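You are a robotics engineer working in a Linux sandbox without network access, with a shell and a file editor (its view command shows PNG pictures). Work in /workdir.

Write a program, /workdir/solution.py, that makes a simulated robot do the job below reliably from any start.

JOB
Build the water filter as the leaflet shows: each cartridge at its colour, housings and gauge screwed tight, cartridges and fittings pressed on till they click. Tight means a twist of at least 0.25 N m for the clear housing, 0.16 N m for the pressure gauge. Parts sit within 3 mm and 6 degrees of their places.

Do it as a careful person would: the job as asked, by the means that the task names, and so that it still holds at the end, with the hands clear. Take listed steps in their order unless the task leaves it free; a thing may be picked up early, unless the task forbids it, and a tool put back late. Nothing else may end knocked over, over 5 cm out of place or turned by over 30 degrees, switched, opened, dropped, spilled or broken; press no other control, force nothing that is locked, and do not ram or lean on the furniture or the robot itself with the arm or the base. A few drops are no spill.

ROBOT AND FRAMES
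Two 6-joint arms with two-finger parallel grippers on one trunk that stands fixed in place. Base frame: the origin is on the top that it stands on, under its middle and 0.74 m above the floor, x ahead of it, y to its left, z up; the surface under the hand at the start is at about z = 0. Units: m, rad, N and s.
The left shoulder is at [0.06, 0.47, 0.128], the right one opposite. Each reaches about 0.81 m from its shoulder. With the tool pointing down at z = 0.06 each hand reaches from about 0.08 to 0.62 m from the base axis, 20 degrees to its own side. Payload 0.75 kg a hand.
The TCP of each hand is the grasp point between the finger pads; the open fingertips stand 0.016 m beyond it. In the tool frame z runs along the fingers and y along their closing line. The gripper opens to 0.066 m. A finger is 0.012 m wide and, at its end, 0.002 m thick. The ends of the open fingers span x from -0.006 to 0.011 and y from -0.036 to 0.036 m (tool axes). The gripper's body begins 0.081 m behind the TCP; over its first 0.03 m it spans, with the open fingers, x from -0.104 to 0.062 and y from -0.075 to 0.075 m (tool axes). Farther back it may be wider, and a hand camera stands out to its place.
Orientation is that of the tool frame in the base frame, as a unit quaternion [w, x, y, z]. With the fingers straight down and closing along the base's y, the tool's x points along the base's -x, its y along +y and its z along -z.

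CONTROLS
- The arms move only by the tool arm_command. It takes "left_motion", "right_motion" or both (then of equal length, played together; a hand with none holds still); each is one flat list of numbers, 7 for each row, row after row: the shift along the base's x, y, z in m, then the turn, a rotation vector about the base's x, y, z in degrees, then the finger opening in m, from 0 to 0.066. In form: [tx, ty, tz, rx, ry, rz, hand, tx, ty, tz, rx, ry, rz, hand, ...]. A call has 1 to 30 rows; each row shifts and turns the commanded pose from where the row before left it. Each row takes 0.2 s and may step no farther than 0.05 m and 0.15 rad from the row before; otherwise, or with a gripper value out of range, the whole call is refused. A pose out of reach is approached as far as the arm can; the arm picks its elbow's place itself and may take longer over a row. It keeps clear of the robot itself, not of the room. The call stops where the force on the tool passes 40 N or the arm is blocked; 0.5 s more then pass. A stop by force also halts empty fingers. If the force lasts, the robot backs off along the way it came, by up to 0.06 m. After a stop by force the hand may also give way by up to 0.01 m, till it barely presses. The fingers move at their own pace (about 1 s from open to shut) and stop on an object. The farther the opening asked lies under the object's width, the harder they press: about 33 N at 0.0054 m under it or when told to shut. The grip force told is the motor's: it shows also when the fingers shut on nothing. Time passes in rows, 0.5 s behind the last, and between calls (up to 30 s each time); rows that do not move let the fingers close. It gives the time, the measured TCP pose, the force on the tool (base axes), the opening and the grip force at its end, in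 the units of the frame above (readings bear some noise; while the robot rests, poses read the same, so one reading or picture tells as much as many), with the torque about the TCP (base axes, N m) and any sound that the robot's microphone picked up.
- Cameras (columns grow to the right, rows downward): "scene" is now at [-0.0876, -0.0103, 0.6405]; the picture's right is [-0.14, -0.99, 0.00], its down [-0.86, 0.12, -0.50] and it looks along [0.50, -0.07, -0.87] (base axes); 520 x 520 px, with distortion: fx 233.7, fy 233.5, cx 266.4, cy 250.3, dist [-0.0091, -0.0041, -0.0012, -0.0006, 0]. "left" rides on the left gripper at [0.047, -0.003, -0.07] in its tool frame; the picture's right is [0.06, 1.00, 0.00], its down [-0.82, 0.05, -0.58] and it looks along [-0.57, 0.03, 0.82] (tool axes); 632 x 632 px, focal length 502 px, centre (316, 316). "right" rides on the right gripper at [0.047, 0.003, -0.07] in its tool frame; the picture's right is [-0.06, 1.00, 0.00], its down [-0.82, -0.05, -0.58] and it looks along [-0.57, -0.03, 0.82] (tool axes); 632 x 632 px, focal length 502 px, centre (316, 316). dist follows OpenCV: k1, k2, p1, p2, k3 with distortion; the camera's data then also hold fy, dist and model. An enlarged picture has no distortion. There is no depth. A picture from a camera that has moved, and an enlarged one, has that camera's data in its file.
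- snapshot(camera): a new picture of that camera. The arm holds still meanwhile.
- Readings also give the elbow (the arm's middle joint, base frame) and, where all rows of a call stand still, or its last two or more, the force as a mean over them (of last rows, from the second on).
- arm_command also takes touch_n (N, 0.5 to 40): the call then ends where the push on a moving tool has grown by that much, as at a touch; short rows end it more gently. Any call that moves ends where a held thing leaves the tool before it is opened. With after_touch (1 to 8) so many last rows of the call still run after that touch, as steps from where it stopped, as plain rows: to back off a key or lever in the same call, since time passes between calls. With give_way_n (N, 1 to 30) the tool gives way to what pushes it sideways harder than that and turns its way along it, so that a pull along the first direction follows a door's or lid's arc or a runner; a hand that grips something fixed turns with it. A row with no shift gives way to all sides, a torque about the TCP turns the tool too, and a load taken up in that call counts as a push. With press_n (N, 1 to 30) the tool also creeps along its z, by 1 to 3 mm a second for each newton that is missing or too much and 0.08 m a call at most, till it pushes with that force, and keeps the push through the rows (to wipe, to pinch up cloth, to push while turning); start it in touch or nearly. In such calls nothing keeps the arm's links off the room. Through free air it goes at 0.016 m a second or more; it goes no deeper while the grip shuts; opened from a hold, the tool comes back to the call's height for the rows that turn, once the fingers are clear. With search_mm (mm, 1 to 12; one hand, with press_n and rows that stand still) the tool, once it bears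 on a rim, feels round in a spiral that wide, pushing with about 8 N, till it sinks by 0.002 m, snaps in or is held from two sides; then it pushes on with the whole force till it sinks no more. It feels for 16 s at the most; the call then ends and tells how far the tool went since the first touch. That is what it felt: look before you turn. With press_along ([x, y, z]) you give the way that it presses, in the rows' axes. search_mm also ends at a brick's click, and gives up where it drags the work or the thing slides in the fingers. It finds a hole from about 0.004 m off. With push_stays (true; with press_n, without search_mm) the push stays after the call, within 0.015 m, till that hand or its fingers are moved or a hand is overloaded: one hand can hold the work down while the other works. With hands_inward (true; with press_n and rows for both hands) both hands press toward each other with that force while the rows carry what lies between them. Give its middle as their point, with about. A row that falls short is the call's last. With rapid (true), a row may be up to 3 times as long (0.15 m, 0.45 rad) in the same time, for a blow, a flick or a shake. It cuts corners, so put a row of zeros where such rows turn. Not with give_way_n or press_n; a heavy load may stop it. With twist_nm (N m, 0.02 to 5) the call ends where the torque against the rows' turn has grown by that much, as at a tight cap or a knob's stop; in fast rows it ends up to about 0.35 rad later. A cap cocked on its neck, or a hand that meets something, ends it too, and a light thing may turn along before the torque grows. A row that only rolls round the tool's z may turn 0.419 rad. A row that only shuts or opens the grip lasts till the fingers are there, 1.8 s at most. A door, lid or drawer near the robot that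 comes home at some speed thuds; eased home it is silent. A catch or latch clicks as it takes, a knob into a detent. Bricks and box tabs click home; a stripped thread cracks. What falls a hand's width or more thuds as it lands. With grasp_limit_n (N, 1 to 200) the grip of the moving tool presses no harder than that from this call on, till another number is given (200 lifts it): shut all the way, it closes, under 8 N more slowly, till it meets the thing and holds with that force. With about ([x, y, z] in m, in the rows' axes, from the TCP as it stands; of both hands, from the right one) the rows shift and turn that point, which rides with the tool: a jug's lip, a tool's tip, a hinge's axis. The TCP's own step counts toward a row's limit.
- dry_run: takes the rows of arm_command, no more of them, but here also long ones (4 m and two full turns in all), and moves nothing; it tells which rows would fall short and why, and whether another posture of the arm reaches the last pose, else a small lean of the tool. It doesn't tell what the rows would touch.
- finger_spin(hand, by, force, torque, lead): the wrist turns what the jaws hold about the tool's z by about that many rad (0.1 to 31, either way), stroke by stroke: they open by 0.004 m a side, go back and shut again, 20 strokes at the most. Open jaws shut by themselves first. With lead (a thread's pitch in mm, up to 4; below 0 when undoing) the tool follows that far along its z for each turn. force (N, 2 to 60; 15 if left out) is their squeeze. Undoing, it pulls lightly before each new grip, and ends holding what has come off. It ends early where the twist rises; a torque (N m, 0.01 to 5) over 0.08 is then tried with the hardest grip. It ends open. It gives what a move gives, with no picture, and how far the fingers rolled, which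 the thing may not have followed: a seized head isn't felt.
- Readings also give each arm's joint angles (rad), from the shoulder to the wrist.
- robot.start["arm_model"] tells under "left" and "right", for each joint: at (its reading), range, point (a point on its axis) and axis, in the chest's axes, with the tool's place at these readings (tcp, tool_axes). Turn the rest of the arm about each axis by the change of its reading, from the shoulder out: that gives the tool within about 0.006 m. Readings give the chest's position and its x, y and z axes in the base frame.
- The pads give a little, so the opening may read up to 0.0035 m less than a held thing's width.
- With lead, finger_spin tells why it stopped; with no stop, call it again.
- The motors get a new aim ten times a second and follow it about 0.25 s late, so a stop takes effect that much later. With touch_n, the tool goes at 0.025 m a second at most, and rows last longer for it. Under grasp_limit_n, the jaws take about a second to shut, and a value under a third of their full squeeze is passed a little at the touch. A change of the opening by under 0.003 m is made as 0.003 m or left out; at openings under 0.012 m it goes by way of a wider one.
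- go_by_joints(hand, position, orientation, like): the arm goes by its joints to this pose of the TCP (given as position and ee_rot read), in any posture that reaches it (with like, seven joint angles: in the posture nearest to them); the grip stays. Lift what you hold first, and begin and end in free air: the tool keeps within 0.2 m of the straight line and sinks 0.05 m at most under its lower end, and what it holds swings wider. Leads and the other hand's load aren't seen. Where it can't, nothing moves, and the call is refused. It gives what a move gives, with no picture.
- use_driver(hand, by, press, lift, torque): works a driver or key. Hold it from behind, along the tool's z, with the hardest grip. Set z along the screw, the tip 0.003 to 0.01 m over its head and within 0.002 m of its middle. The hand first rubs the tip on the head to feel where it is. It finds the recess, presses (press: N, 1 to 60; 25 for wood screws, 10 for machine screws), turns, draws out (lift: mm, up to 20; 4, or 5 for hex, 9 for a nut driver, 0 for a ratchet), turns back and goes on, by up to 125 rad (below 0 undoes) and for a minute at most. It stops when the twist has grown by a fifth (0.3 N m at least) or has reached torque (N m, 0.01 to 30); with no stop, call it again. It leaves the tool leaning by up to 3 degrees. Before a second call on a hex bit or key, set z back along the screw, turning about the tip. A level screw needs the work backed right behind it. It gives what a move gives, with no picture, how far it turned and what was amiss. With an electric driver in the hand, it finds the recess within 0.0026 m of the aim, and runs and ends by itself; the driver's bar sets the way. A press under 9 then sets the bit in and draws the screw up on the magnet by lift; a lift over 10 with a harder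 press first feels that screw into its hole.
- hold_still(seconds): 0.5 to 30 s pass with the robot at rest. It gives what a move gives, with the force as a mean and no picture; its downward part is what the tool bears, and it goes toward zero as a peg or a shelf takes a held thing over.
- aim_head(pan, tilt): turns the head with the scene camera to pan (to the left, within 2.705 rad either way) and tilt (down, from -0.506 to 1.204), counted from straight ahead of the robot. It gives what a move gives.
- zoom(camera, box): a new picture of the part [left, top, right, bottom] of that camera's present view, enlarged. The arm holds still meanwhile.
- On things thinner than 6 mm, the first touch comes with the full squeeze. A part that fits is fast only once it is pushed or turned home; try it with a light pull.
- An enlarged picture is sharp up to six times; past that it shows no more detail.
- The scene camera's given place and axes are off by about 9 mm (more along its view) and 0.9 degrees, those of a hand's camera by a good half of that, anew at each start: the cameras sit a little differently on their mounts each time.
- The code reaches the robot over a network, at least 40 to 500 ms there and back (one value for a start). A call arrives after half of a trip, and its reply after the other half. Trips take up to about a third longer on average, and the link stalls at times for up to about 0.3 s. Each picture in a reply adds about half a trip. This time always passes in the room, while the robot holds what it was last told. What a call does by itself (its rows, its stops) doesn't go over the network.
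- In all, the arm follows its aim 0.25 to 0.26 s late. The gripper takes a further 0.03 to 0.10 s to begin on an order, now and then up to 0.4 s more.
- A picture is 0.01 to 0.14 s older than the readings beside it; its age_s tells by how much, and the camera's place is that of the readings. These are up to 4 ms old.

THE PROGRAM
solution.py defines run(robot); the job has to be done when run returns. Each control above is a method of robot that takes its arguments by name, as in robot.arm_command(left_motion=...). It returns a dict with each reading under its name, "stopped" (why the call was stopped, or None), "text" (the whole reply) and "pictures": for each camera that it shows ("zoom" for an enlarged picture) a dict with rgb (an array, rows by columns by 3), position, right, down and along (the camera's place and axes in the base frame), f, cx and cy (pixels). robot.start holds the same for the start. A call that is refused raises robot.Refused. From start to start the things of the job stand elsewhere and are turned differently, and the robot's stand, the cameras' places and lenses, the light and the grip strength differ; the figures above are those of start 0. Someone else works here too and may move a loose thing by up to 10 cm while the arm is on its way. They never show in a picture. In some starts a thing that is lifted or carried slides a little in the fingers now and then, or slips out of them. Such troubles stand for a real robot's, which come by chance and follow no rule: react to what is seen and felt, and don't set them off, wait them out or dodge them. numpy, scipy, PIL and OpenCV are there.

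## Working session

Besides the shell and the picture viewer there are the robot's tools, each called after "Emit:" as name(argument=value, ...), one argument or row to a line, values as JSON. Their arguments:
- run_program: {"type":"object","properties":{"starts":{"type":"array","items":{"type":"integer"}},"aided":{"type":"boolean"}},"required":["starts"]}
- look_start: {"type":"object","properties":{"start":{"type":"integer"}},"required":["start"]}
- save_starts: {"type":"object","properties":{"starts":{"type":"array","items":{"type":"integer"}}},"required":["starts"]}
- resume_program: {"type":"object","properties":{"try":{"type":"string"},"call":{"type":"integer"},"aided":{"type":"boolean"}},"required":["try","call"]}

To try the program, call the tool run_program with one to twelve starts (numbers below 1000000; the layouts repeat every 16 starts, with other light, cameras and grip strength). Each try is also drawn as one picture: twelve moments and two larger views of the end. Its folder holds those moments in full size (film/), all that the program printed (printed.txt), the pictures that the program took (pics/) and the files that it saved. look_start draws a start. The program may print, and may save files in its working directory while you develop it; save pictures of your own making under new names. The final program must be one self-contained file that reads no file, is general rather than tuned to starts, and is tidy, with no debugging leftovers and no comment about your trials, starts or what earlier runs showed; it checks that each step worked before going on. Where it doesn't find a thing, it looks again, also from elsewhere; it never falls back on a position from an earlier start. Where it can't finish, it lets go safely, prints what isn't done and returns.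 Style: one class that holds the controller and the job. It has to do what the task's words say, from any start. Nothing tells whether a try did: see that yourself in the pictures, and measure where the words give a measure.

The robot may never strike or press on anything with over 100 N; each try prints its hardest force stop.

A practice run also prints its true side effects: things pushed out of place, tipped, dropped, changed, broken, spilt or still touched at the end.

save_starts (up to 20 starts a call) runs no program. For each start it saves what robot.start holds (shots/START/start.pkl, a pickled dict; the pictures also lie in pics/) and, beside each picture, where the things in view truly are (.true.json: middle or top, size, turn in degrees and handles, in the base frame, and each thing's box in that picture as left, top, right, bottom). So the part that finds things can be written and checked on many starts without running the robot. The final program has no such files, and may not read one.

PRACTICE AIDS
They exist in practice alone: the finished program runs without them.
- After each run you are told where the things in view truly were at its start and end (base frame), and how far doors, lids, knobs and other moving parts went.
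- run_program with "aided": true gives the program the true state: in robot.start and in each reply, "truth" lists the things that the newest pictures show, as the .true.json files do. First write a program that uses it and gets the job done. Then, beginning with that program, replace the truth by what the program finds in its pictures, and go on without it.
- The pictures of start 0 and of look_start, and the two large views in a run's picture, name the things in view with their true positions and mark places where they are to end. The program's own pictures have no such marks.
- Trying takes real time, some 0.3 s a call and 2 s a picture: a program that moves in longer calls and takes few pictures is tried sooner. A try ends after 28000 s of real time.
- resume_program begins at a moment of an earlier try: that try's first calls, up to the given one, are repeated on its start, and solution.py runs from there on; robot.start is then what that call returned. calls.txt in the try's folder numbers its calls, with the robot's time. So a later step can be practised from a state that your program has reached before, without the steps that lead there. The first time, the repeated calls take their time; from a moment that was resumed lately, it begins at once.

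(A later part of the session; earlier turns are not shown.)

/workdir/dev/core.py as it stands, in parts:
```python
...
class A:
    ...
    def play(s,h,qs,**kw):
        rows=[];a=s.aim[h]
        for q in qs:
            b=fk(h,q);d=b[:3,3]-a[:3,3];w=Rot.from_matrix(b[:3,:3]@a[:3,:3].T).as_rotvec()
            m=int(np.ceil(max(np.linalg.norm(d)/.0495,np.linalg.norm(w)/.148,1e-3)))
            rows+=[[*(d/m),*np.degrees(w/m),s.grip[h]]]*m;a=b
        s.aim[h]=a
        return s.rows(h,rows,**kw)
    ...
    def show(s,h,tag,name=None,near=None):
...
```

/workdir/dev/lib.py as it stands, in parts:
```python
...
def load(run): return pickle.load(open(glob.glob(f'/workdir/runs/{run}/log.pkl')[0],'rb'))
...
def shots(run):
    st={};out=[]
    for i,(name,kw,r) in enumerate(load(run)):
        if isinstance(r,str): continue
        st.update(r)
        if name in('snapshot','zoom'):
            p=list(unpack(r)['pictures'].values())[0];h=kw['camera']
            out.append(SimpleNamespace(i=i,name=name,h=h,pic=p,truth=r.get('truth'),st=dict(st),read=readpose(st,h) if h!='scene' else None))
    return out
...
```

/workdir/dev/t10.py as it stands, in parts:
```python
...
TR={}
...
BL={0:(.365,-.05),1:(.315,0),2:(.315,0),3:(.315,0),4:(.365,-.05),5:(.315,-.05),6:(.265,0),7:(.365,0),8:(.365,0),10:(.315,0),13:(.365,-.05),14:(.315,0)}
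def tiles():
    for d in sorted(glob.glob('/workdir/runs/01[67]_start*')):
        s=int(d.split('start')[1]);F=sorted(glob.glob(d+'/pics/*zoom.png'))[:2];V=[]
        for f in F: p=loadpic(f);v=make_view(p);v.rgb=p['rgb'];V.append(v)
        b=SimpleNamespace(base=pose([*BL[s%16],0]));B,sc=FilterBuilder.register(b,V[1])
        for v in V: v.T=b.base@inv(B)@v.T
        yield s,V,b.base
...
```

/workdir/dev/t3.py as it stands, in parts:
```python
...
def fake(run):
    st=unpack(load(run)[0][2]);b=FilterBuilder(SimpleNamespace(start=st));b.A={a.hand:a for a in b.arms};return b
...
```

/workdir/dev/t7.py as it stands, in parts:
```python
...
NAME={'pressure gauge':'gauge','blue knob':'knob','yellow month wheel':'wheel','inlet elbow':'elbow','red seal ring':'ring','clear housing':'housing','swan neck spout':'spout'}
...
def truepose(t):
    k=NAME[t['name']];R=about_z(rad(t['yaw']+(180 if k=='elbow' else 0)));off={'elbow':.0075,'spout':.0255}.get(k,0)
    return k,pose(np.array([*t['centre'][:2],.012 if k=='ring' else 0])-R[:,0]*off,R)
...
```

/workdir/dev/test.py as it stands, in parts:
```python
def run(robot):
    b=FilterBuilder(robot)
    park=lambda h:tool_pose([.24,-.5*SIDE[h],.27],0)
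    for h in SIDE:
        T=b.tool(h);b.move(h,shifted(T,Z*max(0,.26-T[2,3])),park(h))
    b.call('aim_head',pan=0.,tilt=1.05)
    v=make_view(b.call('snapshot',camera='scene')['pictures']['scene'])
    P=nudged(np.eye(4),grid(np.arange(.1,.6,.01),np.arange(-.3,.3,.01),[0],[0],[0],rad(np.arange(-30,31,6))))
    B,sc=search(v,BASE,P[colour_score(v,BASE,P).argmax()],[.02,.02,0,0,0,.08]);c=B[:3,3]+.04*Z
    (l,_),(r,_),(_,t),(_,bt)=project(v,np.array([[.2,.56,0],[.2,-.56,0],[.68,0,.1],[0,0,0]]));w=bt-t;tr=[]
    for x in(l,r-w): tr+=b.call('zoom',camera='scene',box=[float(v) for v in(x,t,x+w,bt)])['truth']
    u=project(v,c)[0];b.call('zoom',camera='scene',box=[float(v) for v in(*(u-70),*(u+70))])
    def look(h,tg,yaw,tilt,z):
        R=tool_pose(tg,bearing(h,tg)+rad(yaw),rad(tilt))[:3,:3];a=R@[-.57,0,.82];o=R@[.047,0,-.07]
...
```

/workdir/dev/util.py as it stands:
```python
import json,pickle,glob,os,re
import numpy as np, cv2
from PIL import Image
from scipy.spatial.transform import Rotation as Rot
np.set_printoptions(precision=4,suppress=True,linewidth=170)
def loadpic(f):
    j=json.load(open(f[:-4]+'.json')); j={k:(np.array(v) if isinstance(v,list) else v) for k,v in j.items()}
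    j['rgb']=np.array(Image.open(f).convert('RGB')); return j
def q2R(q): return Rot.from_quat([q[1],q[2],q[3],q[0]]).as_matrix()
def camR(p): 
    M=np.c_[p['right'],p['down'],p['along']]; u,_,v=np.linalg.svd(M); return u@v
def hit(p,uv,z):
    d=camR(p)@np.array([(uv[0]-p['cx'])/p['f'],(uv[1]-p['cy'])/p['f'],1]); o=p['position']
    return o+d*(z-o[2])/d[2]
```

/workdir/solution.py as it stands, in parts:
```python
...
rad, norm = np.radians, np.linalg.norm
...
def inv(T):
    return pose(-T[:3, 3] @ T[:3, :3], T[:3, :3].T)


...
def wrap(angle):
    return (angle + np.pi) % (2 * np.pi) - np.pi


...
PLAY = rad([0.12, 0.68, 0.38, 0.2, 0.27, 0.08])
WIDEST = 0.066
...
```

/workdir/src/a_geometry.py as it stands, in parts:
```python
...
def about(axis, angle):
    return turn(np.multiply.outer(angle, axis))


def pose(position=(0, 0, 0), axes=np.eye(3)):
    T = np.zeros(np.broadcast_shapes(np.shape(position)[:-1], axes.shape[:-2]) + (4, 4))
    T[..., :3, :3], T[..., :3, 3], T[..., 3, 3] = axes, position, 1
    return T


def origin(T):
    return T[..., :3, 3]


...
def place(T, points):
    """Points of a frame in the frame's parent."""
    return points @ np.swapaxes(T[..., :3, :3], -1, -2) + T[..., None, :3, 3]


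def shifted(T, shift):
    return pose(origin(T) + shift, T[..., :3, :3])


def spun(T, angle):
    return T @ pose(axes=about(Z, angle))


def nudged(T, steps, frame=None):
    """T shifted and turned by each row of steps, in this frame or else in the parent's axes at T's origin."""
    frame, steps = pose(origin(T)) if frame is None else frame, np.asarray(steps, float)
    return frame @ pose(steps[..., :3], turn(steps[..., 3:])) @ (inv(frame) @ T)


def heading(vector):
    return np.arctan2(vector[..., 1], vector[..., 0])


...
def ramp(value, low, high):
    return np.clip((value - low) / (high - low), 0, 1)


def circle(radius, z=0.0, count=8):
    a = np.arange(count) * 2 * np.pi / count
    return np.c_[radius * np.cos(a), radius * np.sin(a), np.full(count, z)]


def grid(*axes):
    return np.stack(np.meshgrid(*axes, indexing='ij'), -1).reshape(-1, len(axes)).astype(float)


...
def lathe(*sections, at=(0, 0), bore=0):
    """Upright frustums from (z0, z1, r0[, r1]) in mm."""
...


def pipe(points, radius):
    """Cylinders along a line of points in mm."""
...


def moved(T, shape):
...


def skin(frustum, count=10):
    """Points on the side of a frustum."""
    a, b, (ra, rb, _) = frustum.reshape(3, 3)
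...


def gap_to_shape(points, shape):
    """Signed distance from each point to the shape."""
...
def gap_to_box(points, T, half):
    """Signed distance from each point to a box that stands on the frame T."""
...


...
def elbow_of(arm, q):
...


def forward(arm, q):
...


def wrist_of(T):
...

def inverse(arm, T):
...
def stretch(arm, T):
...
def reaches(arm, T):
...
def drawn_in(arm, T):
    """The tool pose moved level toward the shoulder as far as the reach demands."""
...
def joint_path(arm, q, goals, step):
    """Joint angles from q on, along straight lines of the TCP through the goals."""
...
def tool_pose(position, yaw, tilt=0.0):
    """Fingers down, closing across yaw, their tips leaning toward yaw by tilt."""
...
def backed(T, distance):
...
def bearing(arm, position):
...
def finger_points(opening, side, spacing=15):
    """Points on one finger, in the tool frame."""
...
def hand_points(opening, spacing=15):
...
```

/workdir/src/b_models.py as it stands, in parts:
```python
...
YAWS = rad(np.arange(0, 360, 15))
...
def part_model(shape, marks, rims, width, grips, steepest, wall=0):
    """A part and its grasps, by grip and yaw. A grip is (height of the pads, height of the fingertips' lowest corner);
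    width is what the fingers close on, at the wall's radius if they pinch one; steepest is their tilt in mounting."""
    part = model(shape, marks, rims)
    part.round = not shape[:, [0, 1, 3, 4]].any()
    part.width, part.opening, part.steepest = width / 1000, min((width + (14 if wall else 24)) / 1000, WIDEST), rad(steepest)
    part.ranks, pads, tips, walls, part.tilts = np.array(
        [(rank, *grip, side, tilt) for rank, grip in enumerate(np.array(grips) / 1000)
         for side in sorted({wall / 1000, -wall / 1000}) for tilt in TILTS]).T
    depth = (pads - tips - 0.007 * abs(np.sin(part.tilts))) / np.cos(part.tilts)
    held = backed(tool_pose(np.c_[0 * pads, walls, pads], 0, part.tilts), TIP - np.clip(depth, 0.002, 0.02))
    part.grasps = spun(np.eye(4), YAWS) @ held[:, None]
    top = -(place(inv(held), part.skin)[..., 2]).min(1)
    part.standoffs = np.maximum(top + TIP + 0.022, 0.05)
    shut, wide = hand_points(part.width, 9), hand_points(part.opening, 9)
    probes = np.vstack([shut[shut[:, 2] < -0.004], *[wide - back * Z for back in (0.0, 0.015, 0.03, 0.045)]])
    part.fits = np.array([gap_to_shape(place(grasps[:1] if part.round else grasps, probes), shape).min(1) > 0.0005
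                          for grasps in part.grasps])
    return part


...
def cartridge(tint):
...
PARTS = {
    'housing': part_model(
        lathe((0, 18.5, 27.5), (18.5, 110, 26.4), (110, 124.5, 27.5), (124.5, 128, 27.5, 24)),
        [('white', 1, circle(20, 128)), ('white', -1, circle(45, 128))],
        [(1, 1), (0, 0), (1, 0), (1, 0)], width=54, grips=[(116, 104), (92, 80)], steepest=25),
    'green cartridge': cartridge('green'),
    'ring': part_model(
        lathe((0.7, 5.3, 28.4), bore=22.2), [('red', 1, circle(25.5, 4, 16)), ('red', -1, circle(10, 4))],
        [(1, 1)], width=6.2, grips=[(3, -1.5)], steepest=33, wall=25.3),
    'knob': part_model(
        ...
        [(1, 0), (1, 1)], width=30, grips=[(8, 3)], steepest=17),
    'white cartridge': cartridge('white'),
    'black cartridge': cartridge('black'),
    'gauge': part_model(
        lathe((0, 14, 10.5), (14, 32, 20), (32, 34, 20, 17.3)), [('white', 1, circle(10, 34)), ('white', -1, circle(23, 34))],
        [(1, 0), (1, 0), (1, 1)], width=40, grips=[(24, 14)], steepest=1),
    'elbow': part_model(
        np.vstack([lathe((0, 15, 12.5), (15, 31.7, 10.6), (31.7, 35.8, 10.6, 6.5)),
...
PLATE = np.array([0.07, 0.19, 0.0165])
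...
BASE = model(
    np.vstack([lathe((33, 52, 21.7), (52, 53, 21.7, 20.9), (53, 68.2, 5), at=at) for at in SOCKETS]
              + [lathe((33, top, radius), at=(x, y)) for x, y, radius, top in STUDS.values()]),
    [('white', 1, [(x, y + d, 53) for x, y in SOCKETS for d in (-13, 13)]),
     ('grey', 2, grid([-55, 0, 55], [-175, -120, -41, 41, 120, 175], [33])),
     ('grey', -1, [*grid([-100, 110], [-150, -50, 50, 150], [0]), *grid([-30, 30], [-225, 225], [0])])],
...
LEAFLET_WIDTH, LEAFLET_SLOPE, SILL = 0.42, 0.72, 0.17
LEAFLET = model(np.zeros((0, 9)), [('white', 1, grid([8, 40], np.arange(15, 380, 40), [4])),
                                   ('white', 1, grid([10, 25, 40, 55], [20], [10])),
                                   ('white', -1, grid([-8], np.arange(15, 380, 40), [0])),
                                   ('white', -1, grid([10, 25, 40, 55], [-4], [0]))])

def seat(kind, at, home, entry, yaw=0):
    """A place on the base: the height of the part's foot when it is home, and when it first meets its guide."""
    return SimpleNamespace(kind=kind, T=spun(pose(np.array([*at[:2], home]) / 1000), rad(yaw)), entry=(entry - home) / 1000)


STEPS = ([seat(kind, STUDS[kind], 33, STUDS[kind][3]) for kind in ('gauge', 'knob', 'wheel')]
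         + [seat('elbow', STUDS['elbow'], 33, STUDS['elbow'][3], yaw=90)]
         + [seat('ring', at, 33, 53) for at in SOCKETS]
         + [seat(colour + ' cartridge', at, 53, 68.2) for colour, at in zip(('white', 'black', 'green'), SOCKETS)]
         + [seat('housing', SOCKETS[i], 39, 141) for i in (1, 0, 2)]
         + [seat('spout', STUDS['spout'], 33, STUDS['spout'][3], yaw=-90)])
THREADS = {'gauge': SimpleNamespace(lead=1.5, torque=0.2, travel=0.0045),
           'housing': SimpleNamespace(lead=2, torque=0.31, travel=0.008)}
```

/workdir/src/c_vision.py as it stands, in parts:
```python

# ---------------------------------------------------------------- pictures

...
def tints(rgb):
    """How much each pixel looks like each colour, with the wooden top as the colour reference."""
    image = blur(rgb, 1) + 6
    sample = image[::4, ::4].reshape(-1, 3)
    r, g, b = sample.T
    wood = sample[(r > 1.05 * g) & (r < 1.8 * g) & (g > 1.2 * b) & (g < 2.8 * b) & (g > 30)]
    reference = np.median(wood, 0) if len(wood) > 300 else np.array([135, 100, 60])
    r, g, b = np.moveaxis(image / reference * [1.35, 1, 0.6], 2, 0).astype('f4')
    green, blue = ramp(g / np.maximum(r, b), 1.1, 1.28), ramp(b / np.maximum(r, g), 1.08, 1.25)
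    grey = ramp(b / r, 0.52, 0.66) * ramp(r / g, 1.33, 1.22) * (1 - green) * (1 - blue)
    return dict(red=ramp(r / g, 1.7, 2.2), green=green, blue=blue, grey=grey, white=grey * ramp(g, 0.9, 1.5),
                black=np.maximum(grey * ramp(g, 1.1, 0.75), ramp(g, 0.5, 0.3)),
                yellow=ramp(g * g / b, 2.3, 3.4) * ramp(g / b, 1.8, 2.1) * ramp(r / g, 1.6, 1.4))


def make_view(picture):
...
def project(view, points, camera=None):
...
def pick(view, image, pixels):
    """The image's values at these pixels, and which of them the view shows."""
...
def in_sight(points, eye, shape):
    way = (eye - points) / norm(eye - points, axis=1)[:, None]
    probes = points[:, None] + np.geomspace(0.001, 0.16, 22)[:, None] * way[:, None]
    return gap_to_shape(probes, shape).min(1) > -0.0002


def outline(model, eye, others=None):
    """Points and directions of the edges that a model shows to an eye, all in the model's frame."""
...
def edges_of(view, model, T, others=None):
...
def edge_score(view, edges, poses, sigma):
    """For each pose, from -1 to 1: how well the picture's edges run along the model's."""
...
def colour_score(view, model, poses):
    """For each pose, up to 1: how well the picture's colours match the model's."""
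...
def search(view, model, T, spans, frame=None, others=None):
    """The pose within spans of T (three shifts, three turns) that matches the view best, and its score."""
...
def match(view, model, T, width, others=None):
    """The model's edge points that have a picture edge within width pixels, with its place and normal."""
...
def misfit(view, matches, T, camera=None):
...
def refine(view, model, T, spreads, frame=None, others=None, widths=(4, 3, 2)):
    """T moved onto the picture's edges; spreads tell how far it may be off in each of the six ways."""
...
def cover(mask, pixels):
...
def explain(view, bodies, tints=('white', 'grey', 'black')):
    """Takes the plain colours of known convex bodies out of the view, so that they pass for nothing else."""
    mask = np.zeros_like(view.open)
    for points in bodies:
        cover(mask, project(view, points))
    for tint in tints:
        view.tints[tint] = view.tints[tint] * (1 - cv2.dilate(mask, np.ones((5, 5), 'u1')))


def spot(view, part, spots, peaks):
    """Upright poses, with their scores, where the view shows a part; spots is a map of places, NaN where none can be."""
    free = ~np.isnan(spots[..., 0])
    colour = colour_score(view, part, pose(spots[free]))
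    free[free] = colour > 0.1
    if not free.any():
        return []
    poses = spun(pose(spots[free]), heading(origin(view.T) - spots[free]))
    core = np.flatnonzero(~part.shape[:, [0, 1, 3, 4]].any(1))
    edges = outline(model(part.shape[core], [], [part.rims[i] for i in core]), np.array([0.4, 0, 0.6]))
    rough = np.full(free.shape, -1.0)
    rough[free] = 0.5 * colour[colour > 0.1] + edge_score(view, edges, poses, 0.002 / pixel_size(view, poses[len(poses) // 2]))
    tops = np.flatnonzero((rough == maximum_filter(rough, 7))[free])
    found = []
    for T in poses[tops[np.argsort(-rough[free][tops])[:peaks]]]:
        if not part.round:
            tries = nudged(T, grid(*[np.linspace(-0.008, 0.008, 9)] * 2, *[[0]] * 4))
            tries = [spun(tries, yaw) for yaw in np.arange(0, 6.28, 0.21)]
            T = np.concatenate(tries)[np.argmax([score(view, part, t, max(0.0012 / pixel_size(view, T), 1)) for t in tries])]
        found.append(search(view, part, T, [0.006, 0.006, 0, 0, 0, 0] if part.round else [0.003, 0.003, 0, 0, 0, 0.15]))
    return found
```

```bash
cd /workdir && python - <<'E'
s=open('src/b_models.py').read()
s=s.replace("held = backed(tool_pose(np.c_[0 * pads, walls, pads], 0, part.tilts), TIP - np.clip(depth, 0.002, 0.02))",
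"pinch = np.c_[0.01 * np.sin(part.tilts) * (wall > 0), walls, pads]\n    held = backed(tool_pose(pinch, 0, part.tilts), TIP - np.clip(depth, 0.001, 0.02))")
s=s.replace("grips=[(3, -1.5)]","grips=[(3, -0.7)]").replace("width=40, grips=[(24, 14)], steepest=1)","width=40, grips=[(24, 14)], steepest=9)")
# order of detection
import re
g=s[s.index("    'gauge': part_model("):s.index("    'elbow': part_model(")]
s=s.replace(g,'').replace("    'white cartridge': cartridge('white'),\n    'black cartridge': cartridge('black'),\n",g+"    'white cartridge': cartridge('white'),\n")
s=s.replace("    'green cartridge': cartridge('green'),\n","    'green cartridge': cartridge('green'),\n    'black cartridge': cartridge('black'),\n")
s=s.replace("""THREADS = {'gauge': SimpleNamespace(lead=1.5, torque=0.2, travel=0.0045),
           'housing': SimpleNamespace(lead=2, torque=0.31, travel=0.008)}""","""THREADS = {'gauge': SimpleNamespace(lead=1.5, torque=0.2, travel=0.0045, tips=[0.014]),
           'housing': SimpleNamespace(lead=2, torque=0.31, travel=0.008, tips=[0.104, 0.09, 0.078, 0.066])}

MAST = pipe([(0, 0, 0), (0, 0, 60), (-80, 0, 600)], 42)
TURRET = lathe((-128, -108, 110), (-108, 45, 70))
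REST_HEIGHT = 0.012""")
open('src/b_models.py','w').write(s)
E
cat > src/d_arm.py <<'E'


# ---------------------------------------------------------------- the robot at work

class Setback(Exception):
    """A step did not go as planned."""


class FilterBuilder:
    def __init__(self, robot):
        self.robot = robot
        self.reading = dict(robot.start)
        self.arms = [self.new_arm('left', -1), self.new_arm('right', 1)]
        self.scene_fix = np.eye(4)
        self.tiles = self.base = self.leaflet = None
        self.parts = []

    def new_arm(self, hand, side):
        """An arm's state: `told` is the arm as its readings have it, `errors` its calibration."""
        stand = pose([0.06, -0.47 * side, 0.128])
        arm = SimpleNamespace(hand=hand, side=side, stand=stand, told=SimpleNamespace(side=side, stand=stand),
                              errors=np.zeros((3, 6)), opening=WIDEST, load=None, hold=None, parked=False)
        self.forget_aim(arm)
        return arm

    # ------------------------------------------------------------ moving

    def call(self, control, **arguments):
        try:
            reply = getattr(self.robot, control)(**arguments)
        except self.robot.Refused as refusal:
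            raise Setback(f'{control} was refused: {refusal}') from refusal
        self.reading.update(reply)
        return reply

    def read(self, arm):
        return pose(self.reading[arm.hand + '_position'],
                    Rotation.from_quat(np.roll(self.reading[arm.hand + '_ee_rot'], -1)).as_matrix())

    def joints(self, arm):
        return inverse(arm.told, self.read(arm)) + arm.errors[0]

    def tool(self, arm):
        return forward(arm, self.joints(arm))

    def width(self, arm):
        return self.reading[arm.hand + '_grip_width']

    def forget_aim(self, arm):
        arm.aim, arm.bias = self.read(arm), np.zeros(6)

    def send(self, arm, rows, **options):
        """Plays rows; a stop, a short row or a press leaves the robot's aim where the hand is."""
        arm.parked = False
        for i in range(0, len(rows), 30):
            reply = self.call('arm_command', **{arm.hand + '_motion': np.ravel(rows[i:i + 30]).tolist()}, **options)
            reply['stopped'] = reply['stopped'] or ('out of reach' if 'out of reach' in reply['text'] else None)
            if reply['stopped'] or 'press_n' in options:
                self.forget_aim(arm)
                break
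        return reply

    def wait(self, arm, rows=1, **options):
        return self.send(arm, [[0] * 6 + [arm.opening]] * rows, **options)

    def fingers(self, arm, opening):
        arm.opening = opening
        self.wait(arm)

    def press(self, arm, force, **options):
        """Presses straight down; tells whether something clicked."""
        heard = self.wait(arm, 5, press_n=force, press_along=[0, 0, -1], **options)['text'].partition('heard:')[2]
        return any(sound in heard.partition('\n')[0] for sound in ('snap', 'click'))

    def lag(self, arm):
        return inverse(arm.told, arm.aim) - inverse(arm.told, self.read(arm))

    def move(self, arm, *goals, step=0.04):
        """Moves through the goals, leading each joint by its sag and by its friction play."""
        path = joint_path(arm, self.joints(arm), goals, step)
        if step > 0.008:
            path = np.vstack([path[:-1], path[-2] + np.outer([0.55, 0.88, 1], path[-1] - path[-2])])
        lag, rows, aim = self.lag(arm), [], arm.aim
        for q, way in zip(path[1:], np.diff(path, axis=0)):
            lag = lag + (arm.bias + np.sign(way) * PLAY - lag) * ramp(abs(way), 0, rad(0.06)) ** 2
            before, aim = aim, forward(arm.told, q - arm.errors[0] + lag)
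            shift = origin(aim) - origin(before)
            spin = Rotation.from_matrix(aim[:3, :3] @ before[:3, :3].T).as_rotvec()
            count = int(np.ceil(max(norm(shift) / 0.0495, norm(spin) / 0.148, 1e-3)))
            rows += [[*shift / count, *np.degrees(spin) / count, arm.opening]] * count
        arm.aim = aim
        stopped = self.send(arm, rows)['stopped']
        if stopped:
            raise Setback(f'the {arm.hand} arm stopped: {stopped}')
        lag = self.lag(arm)
        arm.bias = np.clip(arm.bias, lag - PLAY, lag + PLAY)
        if step <= 0.008:
            sliding = (self.joints(arm) - path[0]) * np.sign(way) > rad(0.1)
            arm.bias[sliding] = (lag - np.sign(way) * PLAY)[sliding]

    def settle(self, arm, goal, tolerance=0.001, tries=3):
        """Creeps to the goal till the readings agree with it; gives the error that is left."""
        for _ in range(tries):
            self.move(arm, goal, step=0.004)
            error = origin(self.tool(arm)) - origin(goal)
            if norm(error * [1, 1, 0.6]) < tolerance:
                break
        return error
E
cat > src/e_seeing.py <<'E'

    # ------------------------------------------------------------ seeing with the hands

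    @staticmethod
    def camera_pose(arm, view, errors):
        """Where a hand's camera truly was, given the errors of the joints, its mount and the arm's stand."""
        true = SimpleNamespace(side=arm.side, stand=nudged(arm.told.stand, errors[2]))
        return forward(true, view.joints + errors[0]) @ nudged(view.mount, errors[1])

    def look(self, arm):
        """A view from the hand at rest, with the fingers masked out."""
        self.wait(arm, 2)
        view = make_view(self.call('snapshot', camera=arm.hand)['pictures'][arm.hand])
        view.joints, view.mount = inverse(arm.told, self.read(arm)), inv(self.read(arm)) @ view.T
        view.T = self.camera_pose(arm, view, arm.errors)
        fingers = np.zeros_like(view.open)
        for side in (-1, 1):
            points = finger_points(self.width(arm), side, 9)
            cover(fingers, project(view, place(self.tool(arm), points[points[:, 2] > -0.045])))
        view.open = 1 - cv2.dilate(fingers, np.ones((15, 15), 'u1'))
        return view

    def look_at(self, arm, target, yaw, tilt, height):
        """A view of the target with the TCP at this height, or None where the hand cannot safely go."""
        T = tool_pose(target, bearing(arm, target) + rad(yaw), rad(tilt))
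        eye, along = place(T, np.array([0.047, 0, -0.07]))[0], T[:3, :3] @ [-0.57, 0, 0.82]
        T = shifted(T, target - eye - along * (2 * target[2] - eye[2] - height) / along[2])
        if reaches(arm, T) and norm(T[:2, 3]) > 0.17 and self.clearance(arm, T, hand_points(WIDEST)) > 0.028:
            arm.opening = WIDEST
            self.travel(arm, T)
            return self.look(arm)
        return None

    def register(self, view, shift, tilt):
        """Where the base shows in a view whose camera is only roughly placed, and how well it does."""
        T, _ = search(view, BASE, self.base, [2.5 * shift, 2.5 * shift, 0, 0, 0, 2 * tilt])
        T = refine(view, BASE, T, [shift] * 3 + [tilt] * 3, widths=(14, 10, 6, 4, 2))
        return T, edge_score(view, edges_of(view, BASE, T), T, 1)

    def adjust(self, arm, views):
        """Fits an arm's errors so that all its views show the base at one place; gives each view's misfit."""
        spreads = np.array([[0.02, 0.01, 0.01, 0.04, 0.04, 0.04], [0.005] * 3 + [0.008] * 3,
                            [0.02, 0.02, 0.005, 0.005, 0.005, 0.03]])
        stack = SimpleNamespace(joints=np.array([v.joints for v in views]), mount=views[0].mount)

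        def misfits(errors):
            return [misfit(view, view.matches, self.base, camera)
                    for view, camera in zip(views, self.camera_pose(arm, stack, errors))]

        x = (arm.errors / spreads).ravel()
        for scale in (20, 0.7):
            x = least_squares(lambda x: np.concatenate([x, *misfits(x.reshape(3, 6) * spreads)]),
                              x, loss='soft_l1', f_scale=scale, max_nfev=15).x
        arm.errors = x.reshape(3, 6) * spreads
        arm.stand = nudged(arm.told.stand, arm.errors[2])
        for view in views:
            view.T = self.camera_pose(arm, view, arm.errors)
        return np.array([np.median(abs(m)) for m in misfits(arm.errors)])

    def calibrate(self, arm):
        """Views the base from several sides to learn where the arm's tool and camera truly are."""
        views = []
        for offset, yaw, tilt, height in [(0, 0, 0, 0.26), (0.15, -120, 0, 0.22), (0.05, -65, 0, 0.22), (0.05, -40, 20, 0.21),
                                          (0, 0, 25, 0.21), (0.1, 10, -22, 0.22), (0.05, 45, 15, 0.22),
                                          (0.07, 80, 0, 0.22), (0.15, 120, 0, 0.22)]:
            view = self.look_at(arm, origin(self.base) + [0, -offset * arm.side, 0.04], yaw, tilt, height)
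            if view is None:
                continue
            T, quality = self.register(view, 0.02, 0.05)
            if quality > 0.35:
                view.matches = match(view, BASE, T, 2)
                views.append(view)
                if len(views) == 1:
                    self.adjust(arm, views)
        while len(views) >= 3:
            self.adjust(arm, views)
            for view in views:
                view.matches = match(view, BASE, self.base, 2)
            self.adjust(arm, views)
            qualities = [edge_score(view, edges_of(view, BASE, self.base), self.base, 1) for view in views]
            if min(qualities) > 0.35:
                return
            views.pop(int(np.argmin(qualities)))
        raise Setback(f'the {arm.hand} camera does not see the base well enough')

    def base_in(self, view):
        """The base as this view has it, which takes up what the calibration leaves."""
        others = self.shapes()
        T = refine(view, BASE, self.base, [0.002, 0.002, 0.0003, 0.001, 0.001, 0.005], others=others, widths=(8, 5, 3, 2))
        if edge_score(view, edges_of(view, BASE, T, others), T, 1) < 0.25:
            raise Setback('the base is not where it was')
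        return T

    # ------------------------------------------------------------ seeing from the head

    def scene_view(self, box):
        view = make_view(self.call('zoom', camera='scene', box=[float(edge) for edge in box])['pictures']['zoom'])
        view.T = self.scene_fix @ view.T
        return view

    def find_base(self):
        """Finds the base, which from then on fixes the frame, and the leaflet."""
        for pan, tilt in [(0, 1.05), (0.15, 0.95), (-0.15, 1.15)]:
            self.call('aim_head', pan=pan, tilt=tilt)
            wide = make_view(self.call('snapshot', camera='scene')['pictures']['scene'])
            self.base = self.search_base(wide)
            middle = project(wide, origin(self.base) + 0.04 * Z)[0]
            view = self.scene_view([*middle - 0.29 * wide.f, *middle + 0.29 * wide.f])
            seen, quality = self.register(view, 0.008, 0.016)
            if quality > 0.4:
                break
        else:
            raise Setback('the base is not in sight')
        self.base = spun(pose(origin(seen) * [1, 1, 0]), heading(seen[:3, 0]))
        self.scene_fix = self.base @ inv(seen)
        wide.T = self.scene_fix @ wide.T
        corners = project(wide, np.array([[0.2, 0.57, 0], [0.2, -0.57, 0], [0.7, 0, 0.13], [-0.02, 0, 0]]))
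        (left, _), (right, _), (_, top), (_, bottom) = corners.clip(0, len(wide.open))
        self.tiles = [[x, top, x + bottom - top, bottom] for x in (left, right - bottom + top)]
        view = self.scene_view(self.tiles[0])
        poses = nudged(self.base, grid(np.arange(0.1, 0.3, 0.003), np.arange(-0.05, 0.25, 0.003), *[[0]] * 4))
        self.leaflet = poses[colour_score(view, LEAFLET, poses).argmax()]

    @staticmethod
    def search_base(view):
        poses = nudged(np.eye(4), grid(np.arange(0.1, 0.6, 0.01), np.arange(-0.3, 0.3, 0.01), [0], [0], [0],
                                       rad(np.arange(-30, 31, 6))))
        return search(view, BASE, poses[colour_score(view, BASE, poses).argmax()], [0.02, 0.02, 0, 0, 0, 0.08])[0]

    def missing(self):
        return [kind for kind in PARTS
                if sum(p.kind == kind for p in self.parts) < sum(step.kind == kind for step in STEPS)]

    def still_there(self, part, views):
        """Whether a view shows the part at its place, or none could show it."""
        others = self.shapes(part)
        shares = [pick(view, view.open, project(view, place(part.T, edges_of(view, part.model, part.T, others)[0])))[1].sum()
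                  / len(edges_of(view, part.model, part.T)[0]) for view in views]
        view = views[int(np.argmax(shares))]
        return max(shares) < 0.4 or search(view, part.model, part.T, [0.01, 0.01, 0, 0, 0, 0], others=others)[1] > 0.25

    def detect(self, views):
        """Adds the missing parts that these views show."""
        bodies = [place(self.base, grid([-0.07, 0.07], [-0.19, 0.19], [0, 0.033])), *map(skin, moved(self.base, BASE.shape))]
        spots = grid(np.arange(-0.03, 0.7, 0.005), np.arange(-0.56, 0.56, 0.005), [0]).reshape(146, -1, 3)
        for view in views:
            explain(view, bodies, ('white', 'grey'))
            explain(view, map(skin, np.vstack([MAST, self.shapes()])))
        for kind in self.missing():
            model = PARTS[kind]
            places = spots + REST_HEIGHT * Z * (kind == 'ring')
            places[self.gaps(spots + 0.02 * Z) < 0.008] = np.nan
            found = [item for view in views for item in spot(view, model, places, 5, self.shapes())]
            for T, quality in sorted(found, key=lambda item: -item[1]):
                if quality > 0.3 and kind in self.missing() and all(norm((T - p.T)[:2, 3]) > 0.025 for p in self.parts):
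                    self.parts.append(SimpleNamespace(kind=kind, model=model, T=T, seat=None, done=False))
                    for view in views:
                        explain(view, map(skin, moved(T, model.shape)))

    def survey(self):
        """Brings the places of the loose parts up to date; what the head does not see, the hands look for."""
        for arm in self.arms:
            self.park(arm)
        views = [self.scene_view(box) for box in self.tiles]
        self.parts = [part for part in self.parts if part.seat or self.still_there(part, views)]
        self.detect(views)
        eye = origin(views[0].T) * [1, 1, 0]
        hidden = [origin(p.T) + 0.15 * (origin(p.T) - eye) for p in self.parts if p.model.skin[:, 2].max() > 0.05]
        for target in hidden + list(grid([0.12, 0.3, 0.48], [-0.38, -0.14, 0.14, 0.38], [0])):
            if not self.missing():
                break
            arm = self.arms[int(target[1] < 0)]
            view = self.look_at(arm, target, 0, -18, 0.24) or self.look_at(arm, target, 0, 5, 0.24)
            if view:
                self.detect([view])
        for arm in self.arms:
            self.park(arm)
E
cat > src/f_planning.py <<'E'

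    # ------------------------------------------------------------ planning

    def shapes(self, *skipped):
        return np.vstack([np.zeros((0, 9))] + [moved(part.T, part.model.shape) for part in self.others(*skipped)])

    def others(self, *skipped):
        return [part for part in self.parts if not any(part is other for other in skipped)]

    def gaps(self, points, *skipped):
        """Each point's distance from the room and its things, up to 0.03 m; the top and the plate may be come close to."""
        flat = points.reshape(-1, 3)
        x, y, z = place(inv(self.leaflet), flat).T
        board = np.max([0.8 * (LEAFLET_SLOPE * z - x), -y, y - LEAFLET_WIDTH], 0)
        gap = np.min([z + 0.013, SILL - x, board, gap_to_box(flat, shifted(self.base, -0.013 * Z), PLATE)], 0).clip(None, 0.03)
        for shape in [MAST, *(moved(arm.stand, TURRET) for arm in self.arms), *np.split(moved(self.base, BASE.shape), [3, 6, 9]),
                      *(moved(part.T, part.model.shape) for part in self.others(*skipped))]:
            ends, margin = shape[:, :6].reshape(-1, 3), shape[:, 6:8].max() + 0.03
            near = np.flatnonzero(z < ends[:, 2].max() + 0.035)
            near = near[((flat[near] > ends.min(0) - margin) & (flat[near] < ends.max(0) + margin)).all(1)]
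            gap[near] = np.minimum(gap[near], gap_to_shape(flat[near], shape))
        return gap.reshape(points.shape[:-1])

    def clearance(self, arm, poses, points, *skipped):
        """For each tool pose, how near these points of the tool and the arm's links come to anything."""
        elbow = elbow_of(arm, inverse(arm, poses))
        links = np.concatenate([np.linspace((origin(arm.stand) + elbow) / 2, elbow, 2, axis=-2),
                                np.linspace(elbow, wrist_of(poses), 6, axis=-2)], -2)
        links = [links + 0.035 * way for way in (-Z, X, -X, Y, -Y)]
        return self.gaps(np.concatenate([place(poses, points), *links], -2), *skipped).min(-1)

    def travel(self, arm, goal):
        """Goes to the goal by the shortest of several ways that keeps the arm and its load clear."""
        start, q = self.tool(arm), self.joints(arm)
        points = hand_points(max(arm.opening, self.width(arm)))
        if arm.load:
            points = np.vstack([points, place(arm.hold, arm.load.model.skin)])

        def rising(T, height):
            return [drawn_in(arm, shifted(T, rise * Z)) for rise in np.linspace(0, height - T[2, 3], 4)[1:] if rise > 0.002]

        def route(height, detour):
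            up, down = rising(start, height), [*rising(goal, height)[::-1], goal]
            middle = forward(arm, (inverse(arm, [start, *up][-1]) + inverse(arm, down[0])) / 2)
            legs = [up, [drawn_in(arm, shifted(middle, detour)), down[0]], down[1:]]
            poses = forward(arm, joint_path(arm, q, sum(legs, []), 0.018))
            way = np.r_[0, np.cumsum(norm(np.diff(origin(poses), axis=0), axis=1))]
            gap = self.clearance(arm, poses, points, arm.load)
            lack = (np.minimum(np.minimum(gap[0] + 0.15 * way, gap[-1] + 0.15 * (way[-1] - way)), 0.03) - gap).max()
            barred = gap.min() < min(gap[0], gap[-1], 0.006) - 0.002 or not reaches(arm, poses[len(poses) // 2])
            return way[-1] + 30 * lack + 10 * barred, legs

        heights = np.arange(min(start[2, 3], goal[2, 3]), 0.37, 0.03)
        cost, legs = min((route(height, 0 * Z) for height in heights), key=lambda item: item[0])
        if cost > 10:
            cost, legs = min((route(height, detour) for height in heights[::2] for detour in circle(0.09, 0.03)),
                             key=lambda item: item[0])
        if cost > 10 or not reaches(arm, goal):
            raise Setback(f'the {arm.hand} arm has no clear way')
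        for leg in filter(None, legs):
            self.move(arm, *leg)

    def park(self, arm):
        if not arm.parked:
            self.travel(arm, self.parking(arm))
            arm.parked = True

    @staticmethod
    def parking(arm):
        return tool_pose([0.24, -0.5 * arm.side, 0.27], 0)

    def burdens(self, arm, part, grasps, standoffs, lift):
        """What each tool pose at a part costs, with its way in and out and a lift; infinite where it is barred."""
        way = np.array([backed(grasps, share * standoffs[:, None]) for share in (0, 0.5, 1)])
        able = reaches(arm, way[::2]).all(0) & reaches(arm, shifted(grasps, lift * Z))
        way = way[:, able]
        gap = self.clearance(arm, way, hand_points(part.model.opening), part).min(0)
        costs = np.full(able.shape, np.inf)
        costs[able] = np.where(gap > 0.002, (ramp(gap, 0.016, 0) * 3.2) ** 2 + 0.4 * ramp(stretch(arm, way[0]), 0.57, 0.6)
                               + 0.06 * inverse(arm, way[0])[:, 5] ** 2, np.inf)
        return costs

    def grasp_costs(self, arm, part, T, lift=0.015):
        """The cost of every grasp of a part that stands at T, by grip and yaw."""
        return self.burdens(arm, part, T @ part.model.grasps, part.model.standoffs, lift)

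    @staticmethod
    def pairings(model, taking, giving):
        """Costs by grip, yaw of the grasp, and the part's turn from taking to giving."""
        tilts = np.degrees(model.tilts)
        own = np.where(model.fits, ((tilts / 16) ** 2 + 0.1 * (tilts < 0) + 0.5 * model.ranks)[:, None], np.inf)
        return np.stack([own + taking + np.roll(giving, -k, 1) for k in range(len(YAWS))], -1)

    def free_spots(self, part):
        """Places on the top in front of or beside the base with room all round."""
        spots = grid(np.arange(0.1, self.base[0, 3] + 0.07, 0.04), np.arange(-0.36, 0.37, 0.04), [0])
        room = self.gaps(spots[:, None] + np.vstack([circle(r, 0.018, 12) for r in (0.01, 0.04)]), part).min(1)
        return spots[(room > 0.015) & (gap_to_box(spots, self.base, PLATE) > 0.06)]

    def plan(self, seat):
        """The best next carry toward filling the seat: straight to it, or to a spot where the part can be taken anew."""
        parts = [part for part in self.parts if part.kind == seat.kind and not part.seat]
        if not parts:
            raise Setback(f'no loose {seat.kind} is in sight')
        model, T, plans = parts[0].model, self.base @ seat.T, []
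        lift = seat.entry + 0.012
        if seat.kind == 'ring':
            T, lift = shifted(T, (seat.entry + 0.008) * Z), 0.012
        steep = np.where(abs(model.tilts) > model.steepest, np.inf, 0)[:, None]
        giving = [self.grasp_costs(arm, parts[0], T, lift) + steep for arm in self.arms]
        takers = [(part, arm, self.grasp_costs(arm, part, part.T)) for part in parts for arm in self.arms]

        def offer(part, arm, costs, target, seat):
            grip, yaw, spin = np.unravel_index(costs.argmin(), costs.shape)
            plans.append(SimpleNamespace(cost=costs.min(), part=part, arm=arm, seat=seat, target=spun(target, YAWS[spin]),
                                         grasp=model.grasps[grip, yaw], standoff=model.standoffs[grip]))

        keyed = 0 if model.round else np.where(YAWS == 0, 0, np.inf)
        for part, arm, taking in takers:
            offer(part, arm, self.pairings(model, taking, giving[arm.side > 0]) + keyed, T, seat)
        if min(plan.cost for plan in plans) > RELAY_COST + 1 and seat.kind != 'ring':
            takers = sorted(takers, key=lambda item: self.pairings(model, item[2], 0 * item[2]).min())[:2]
            for spot in sorted(self.free_spots(parts[0]), key=lambda spot: norm(spot - origin(T)))[:30]:
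                there = [self.grasp_costs(arm, takers[0][0], pose(spot)) for arm in self.arms]
                onward = np.min([self.pairings(model, b, a).min((0, 1)) for a, b in zip(there, giving)], 0)
                for part, arm, taking in takers:
                    costs = self.pairings(model, taking, there[arm.side > 0]) + (onward.min() if model.round else onward)
                    offer(part, arm, costs + RELAY_COST, pose(spot), None)
        best = min(plans, key=lambda plan: plan.cost)
        if np.isinf(best.cost):
            raise Setback(f'no grasp brings the {seat.kind} to its place')
        return best

    def plan_turning(self, part):
        """The arm, the upright grasp and the pose to come from for screwing a part that stands on its thread."""
        options = []
        for arm, tips, tilt in itertools.product(self.arms, THREADS[part.kind].tips, rad([0, 2, 4, 6])):
            yaw = bearing(arm, origin(part.T))
            grasp = backed(tool_pose(origin(part.T) + (tips + 0.008) * Z, yaw, tilt), TIP - 0.008)
            standoff = part.model.skin[:, 2].max() - tips + 0.024
            starts = backed(tool_pose(origin(grasp), yaw, rad(np.arange(0, 41, 8))), standoff)
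            sweep = self.gaps(place(spun(grasp, YAWS), hand_points(part.model.width + 0.008)), part).min()
            if reaches(arm, grasp) and reaches(arm, starts).any() and sweep > 0:
                cost = np.degrees(tilt) - 10 * tips + 3 * ramp(sweep, 0.008, 0) + stretch(arm, grasp)
                options.append((cost, arm, inv(part.T) @ grasp, inv(part.T) @ starts[reaches(arm, starts).argmax()]))
        if not options:
            raise Setback(f'no hand can turn the {part.kind}')
        return min(options, key=lambda option: option[0])[1:]
E
python - <<'E'
s=open('/workdir/src/c_vision.py').read()
s=s.replace("def spot(view, part, spots, peaks):","def spot(view, part, spots, peaks, others):")
s=s.replace("""        found.append(search(view, part, T, [0.006, 0.006, 0, 0, 0, 0] if part.round else [0.003, 0.003, 0, 0, 0, 0.15]))""",
"""        spans = [0.006, 0.006, 0, 0, 0, 0] if part.round else [0.003, 0.003, 0, 0, 0, 0.15]
        found.append(search(view, part, T, spans, others=others))""")
s=s.replace("""    probes = points[:, None] + np.geomspace(0.001, 0.16, 22)[:, None] * way[:, None]
    return gap_to_shape(probes, shape).min(1) > -0.0002
""","""    probes = points[:, None] + np.geomspace(0.001, 0.16, 22)[:, None] * way[:, None]
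    ends, radii = shape[:, :6].reshape(-1, 2, 3), shape[:, 6:8].max(1)[:, None]
    near = ((ends.max(1) + radii > probes.min((0, 1))) & (ends.min(1) - radii < probes.max((0, 1)))).all(1)
    return gap_to_shape(probes, shape[near]).min(1) > -0.0002
""")
open('/workdir/src/c_vision.py','w').write(s)
s=open('/workdir/src/b_models.py').read()
s=s.replace("REST_HEIGHT = 0.012","REST_HEIGHT = 0.012\nRELAY_COST = 3")
open('/workdir/src/b_models.py','w').write(s)
s=open('/workdir/dev/lib.py').read()
s+="\nabout_z=lambda a:about(Z,a)\nwrap=lambda a:(a+np.pi)%(2*np.pi)-np.pi\n"
open('/workdir/dev/lib.py','w').write(s)
E
cat > dev/t13.py <<'E'
# detector on the recorded tiles
from t10 import *
tt=time.time()
for d in sorted(glob.glob('/workdir/runs/01[67]_start*')):
    s=int(d.split('start')[1]);F=sorted(glob.glob(d+'/pics/*zoom.png'))[:2];V=[make_view(loadpic(f)) for f in F]
    b=fake('017_start24');b.base=pose([*BL[s%16],0]);B,sc=b.register(V[1],.012,.016)
    for v in V: v.T=b.base@inv(B)@v.T
    P=nudged(b.base, grid(np.arange(0.1, 0.3, 0.003), np.arange(-0.05, 0.25, 0.003), *[[0]] * 4));b.leaflet=P[colour_score(V[0],LEAFLET,P).argmax()]
    b.detect(V);out=[]
    for p in b.parts:
        tr=[truepose(t)[1] for t in TR[s%16] if NAME.get(t['name'])==p.kind]
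        T=min(tr,key=lambda T:norm((T-p.T)[:2,3]));e=norm((T-p.T)[:2,3])*1000;dy=0 if p.model.round else np.degrees(wrap(heading(p.T[:3,0])-heading(T[:3,0])))
        if e>7 or abs(dy)>10: out.append(f'{p.kind} e{e:.0f} yaw{dy:.0f} @{p.T[:2,3].round(2)}')
    V=[make_view(loadpic(f)) for f in F]
    for v in V: v.T=b.base@inv(B)@v.T
    print(s,round(sc,2),(origin(b.leaflet)-origin(b.base))[:2].round(3),b.missing(),out,[p.kind for p in b.parts if not b.still_there(p,V)])
print((time.time()-tt)/13)
E
cd dev && python t13.py
```

```text
16 0.75 [0.166 0.103] ['housing', 'black cartridge', 'gauge', 'white cartridge', 'elbow', 'spout'] [] []
17 0.77 [0.163 0.106] ['housing', 'black cartridge', 'gauge', 'white cartridge', 'elbow', 'spout'] [] []
18 0.79 [0.175 0.103] ['housing', 'black cartridge', 'gauge', 'white cartridge', 'elbow', 'spout'] [] []
19 0.74 [0.265 0.151] ['housing', 'black cartridge', 'gauge', 'white cartridge', 'elbow', 'spout'] [] []
20 0.7 [0.163 0.103] ['housing', 'black cartridge', 'white cartridge', 'elbow', 'spout'] [] []
21 0.75 [0.166 0.112] ['housing', 'black cartridge', 'gauge', 'white cartridge', 'elbow', 'spout'] [] []
22 0.7 [0.163 0.121] ['housing', 'black cartridge', 'gauge', 'white cartridge', 'elbow', 'spout'] [] []
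23 0.72 [0.163 0.106] ['housing', 'black cartridge', 'gauge', 'white cartridge', 'elbow', 'spout'] [] []
24 0.75 [0.16  0.139] ['black cartridge', 'gauge', 'white cartridge', 'elbow'] [] []
26 0.74 [0.16  0.106] ['housing', 'black cartridge', 'white cartridge', 'elbow'] [] []
29 0.74 [0.244 0.112] ['housing', 'black cartridge', 'knob', 'gauge', 'white cartridge', 'elbow', 'spout'] [] []
30 0.75 [0.262 0.112] ['housing', 'black cartridge', 'gauge', 'white cartridge', 'elbow', 'spout'] [] []
38 0.71 [0.16  0.118] ['housing', 'black cartridge', 'gauge', 'white cartridge', 'elbow', 'spout'] [] []
3.1941721806159387
```

```bash
cd /workdir && python - <<'E'
s=open('src/c_vision.py').read()
s=s.replace("""    for points in bodies:
        cover(mask, project(view, points))
""","""    for points in bodies:
        if place(inv(view.T), points)[:, 2].min() > 0.03:
            cover(mask, project(view, points))
""")
open('src/c_vision.py','w').write(s)
s=open('src/b_models.py').read()
a=s.index("LEAFLET = model(");b=s.index("def seat(")
s=s[:a]+"""LEAFLET = model(np.zeros((0, 9)), [('grey', 2, grid([4, 12], np.arange(15, 380, 20), [4])),
                                   ('grey', 1, grid([15, 30, 45, 60], [6, 14], [0])),
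                                   ('grey', -2, grid([-5, -12], np.arange(15, 380, 20), [0])),
                                   ('grey', -1, grid([15, 30, 45, 60], [-6, -14], [0]))])


"""+s[b:]
open('src/b_models.py','w').write(s)
E
cd dev && python t13.py
```

```text
16 0.75 [0.172 0.109] [] [] []
17 0.77 [0.166 0.109] [] [] []
18 0.79 [0.169 0.106] ['housing', 'black cartridge', 'gauge', 'white cartridge', 'elbow', 'spout'] [] []
19 0.74 [0.169 0.142] [] [] []
20 0.7 [0.172 0.106] ['housing', 'black cartridge', 'white cartridge', 'elbow', 'spout'] [] []
21 0.75 [0.175 0.109] [] ['gauge e9 yaw0 @[0.43 0.4 ]', 'spout e4 yaw160 @[ 0.53 -0.3 ]'] []
22 0.7 [0.166 0.124] [] [] []
23 0.72 [0.169 0.109] [] [] []
24 0.75 [0.163 0.151] ['black cartridge', 'gauge', 'white cartridge', 'elbow'] [] []
26 0.74 [0.172 0.112] ['housing', 'black cartridge', 'white cartridge', 'elbow'] [] []
29 0.74 [0.166 0.142] ['housing', 'black cartridge', 'knob', 'gauge', 'white cartridge', 'elbow', 'spout'] [] []
30 0.75 [0.166 0.109] [] ['spout e1 yaw174 @[ 0.41 -0.4 ]'] []
38 0.71 [0.166 0.193] [] [] []
5.521076110693125
```

```bash
cd /workdir && python - <<'E'
s=open('src/c_vision.py').read()
s=s.replace("""    return dict(red=ramp(r / g, 1.7, 2.2), green=green, blue=blue, grey=grey, white=grey * ramp(g, 0.9, 1.5),
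""","""    return dict(red=ramp(r / g, 1.7, 2.2), green=green, blue=blue, grey=grey, white=grey * ramp(g, 0.9, 1.5),
                wood=ramp(b / r, 0.66, 0.52) * ramp(r / g, 1.1, 1.2) * ramp(r / g, 2.2, 1.7),
""")
open('src/c_vision.py','w').write(s)
s=open('src/b_models.py').read()
a=s.index("LEAFLET = model(");b=s.index("def seat(")
s=s[:a]+"""LEAFLET = model(np.zeros((0, 9)), [('grey', 2, grid([4, 12], np.arange(15, 380, 20), [4])),
                                   ('wood', 2, grid([-5, -12], np.arange(15, 380, 20), [0])),
                                   ('grey', 1, grid(np.arange(20, 160, 20), [6, 14], [0])),
                                   ('wood', 1, grid(np.arange(20, 160, 20), [-6, -14], [0]))])


"""+s[b:]
s=s.replace("(0, 0, 60), (-80, 0, 600)]","(0, 0, 60), (-30, 0, 260), (-80, 0, 600)]")
open('src/b_models.py','w').write(s)
s=open('src/e_seeing.py').read()
s=s.replace("np.vstack([MAST, self.shapes()])","np.vstack([MAST[:2], self.shapes()])")
open('src/e_seeing.py','w').write(s)
E
cd dev && python t13.py
```

```text
16 0.75 [0.166 0.115] [] [] []
17 0.77 [0.172 0.115] [] [] []
18 0.79 [0.169 0.106] [] ['spout e10 yaw-1 @[ 0.1  -0.11]'] []
19 0.74 [0.169 0.142] [] [] []
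20 0.7 [0.172 0.112] [] [] []
21 0.75 [0.175 0.112] [] ['gauge e9 yaw0 @[0.43 0.4 ]', 'spout e4 yaw160 @[ 0.53 -0.3 ]'] []
22 0.7 [0.166 0.13 ] [] [] []
23 0.72 [0.169 0.115] [] [] []
24 0.75 [0.16  0.151] [] [] []
26 0.74 [0.172 0.106] [] [] []
29 0.74 [0.175 0.109] ['knob'] [] []
30 0.75 [0.166 0.109] [] ['spout e1 yaw174 @[ 0.41 -0.4 ]'] []
38 0.71 [0.163 0.13 ] [] [] []
5.663318744072547
```

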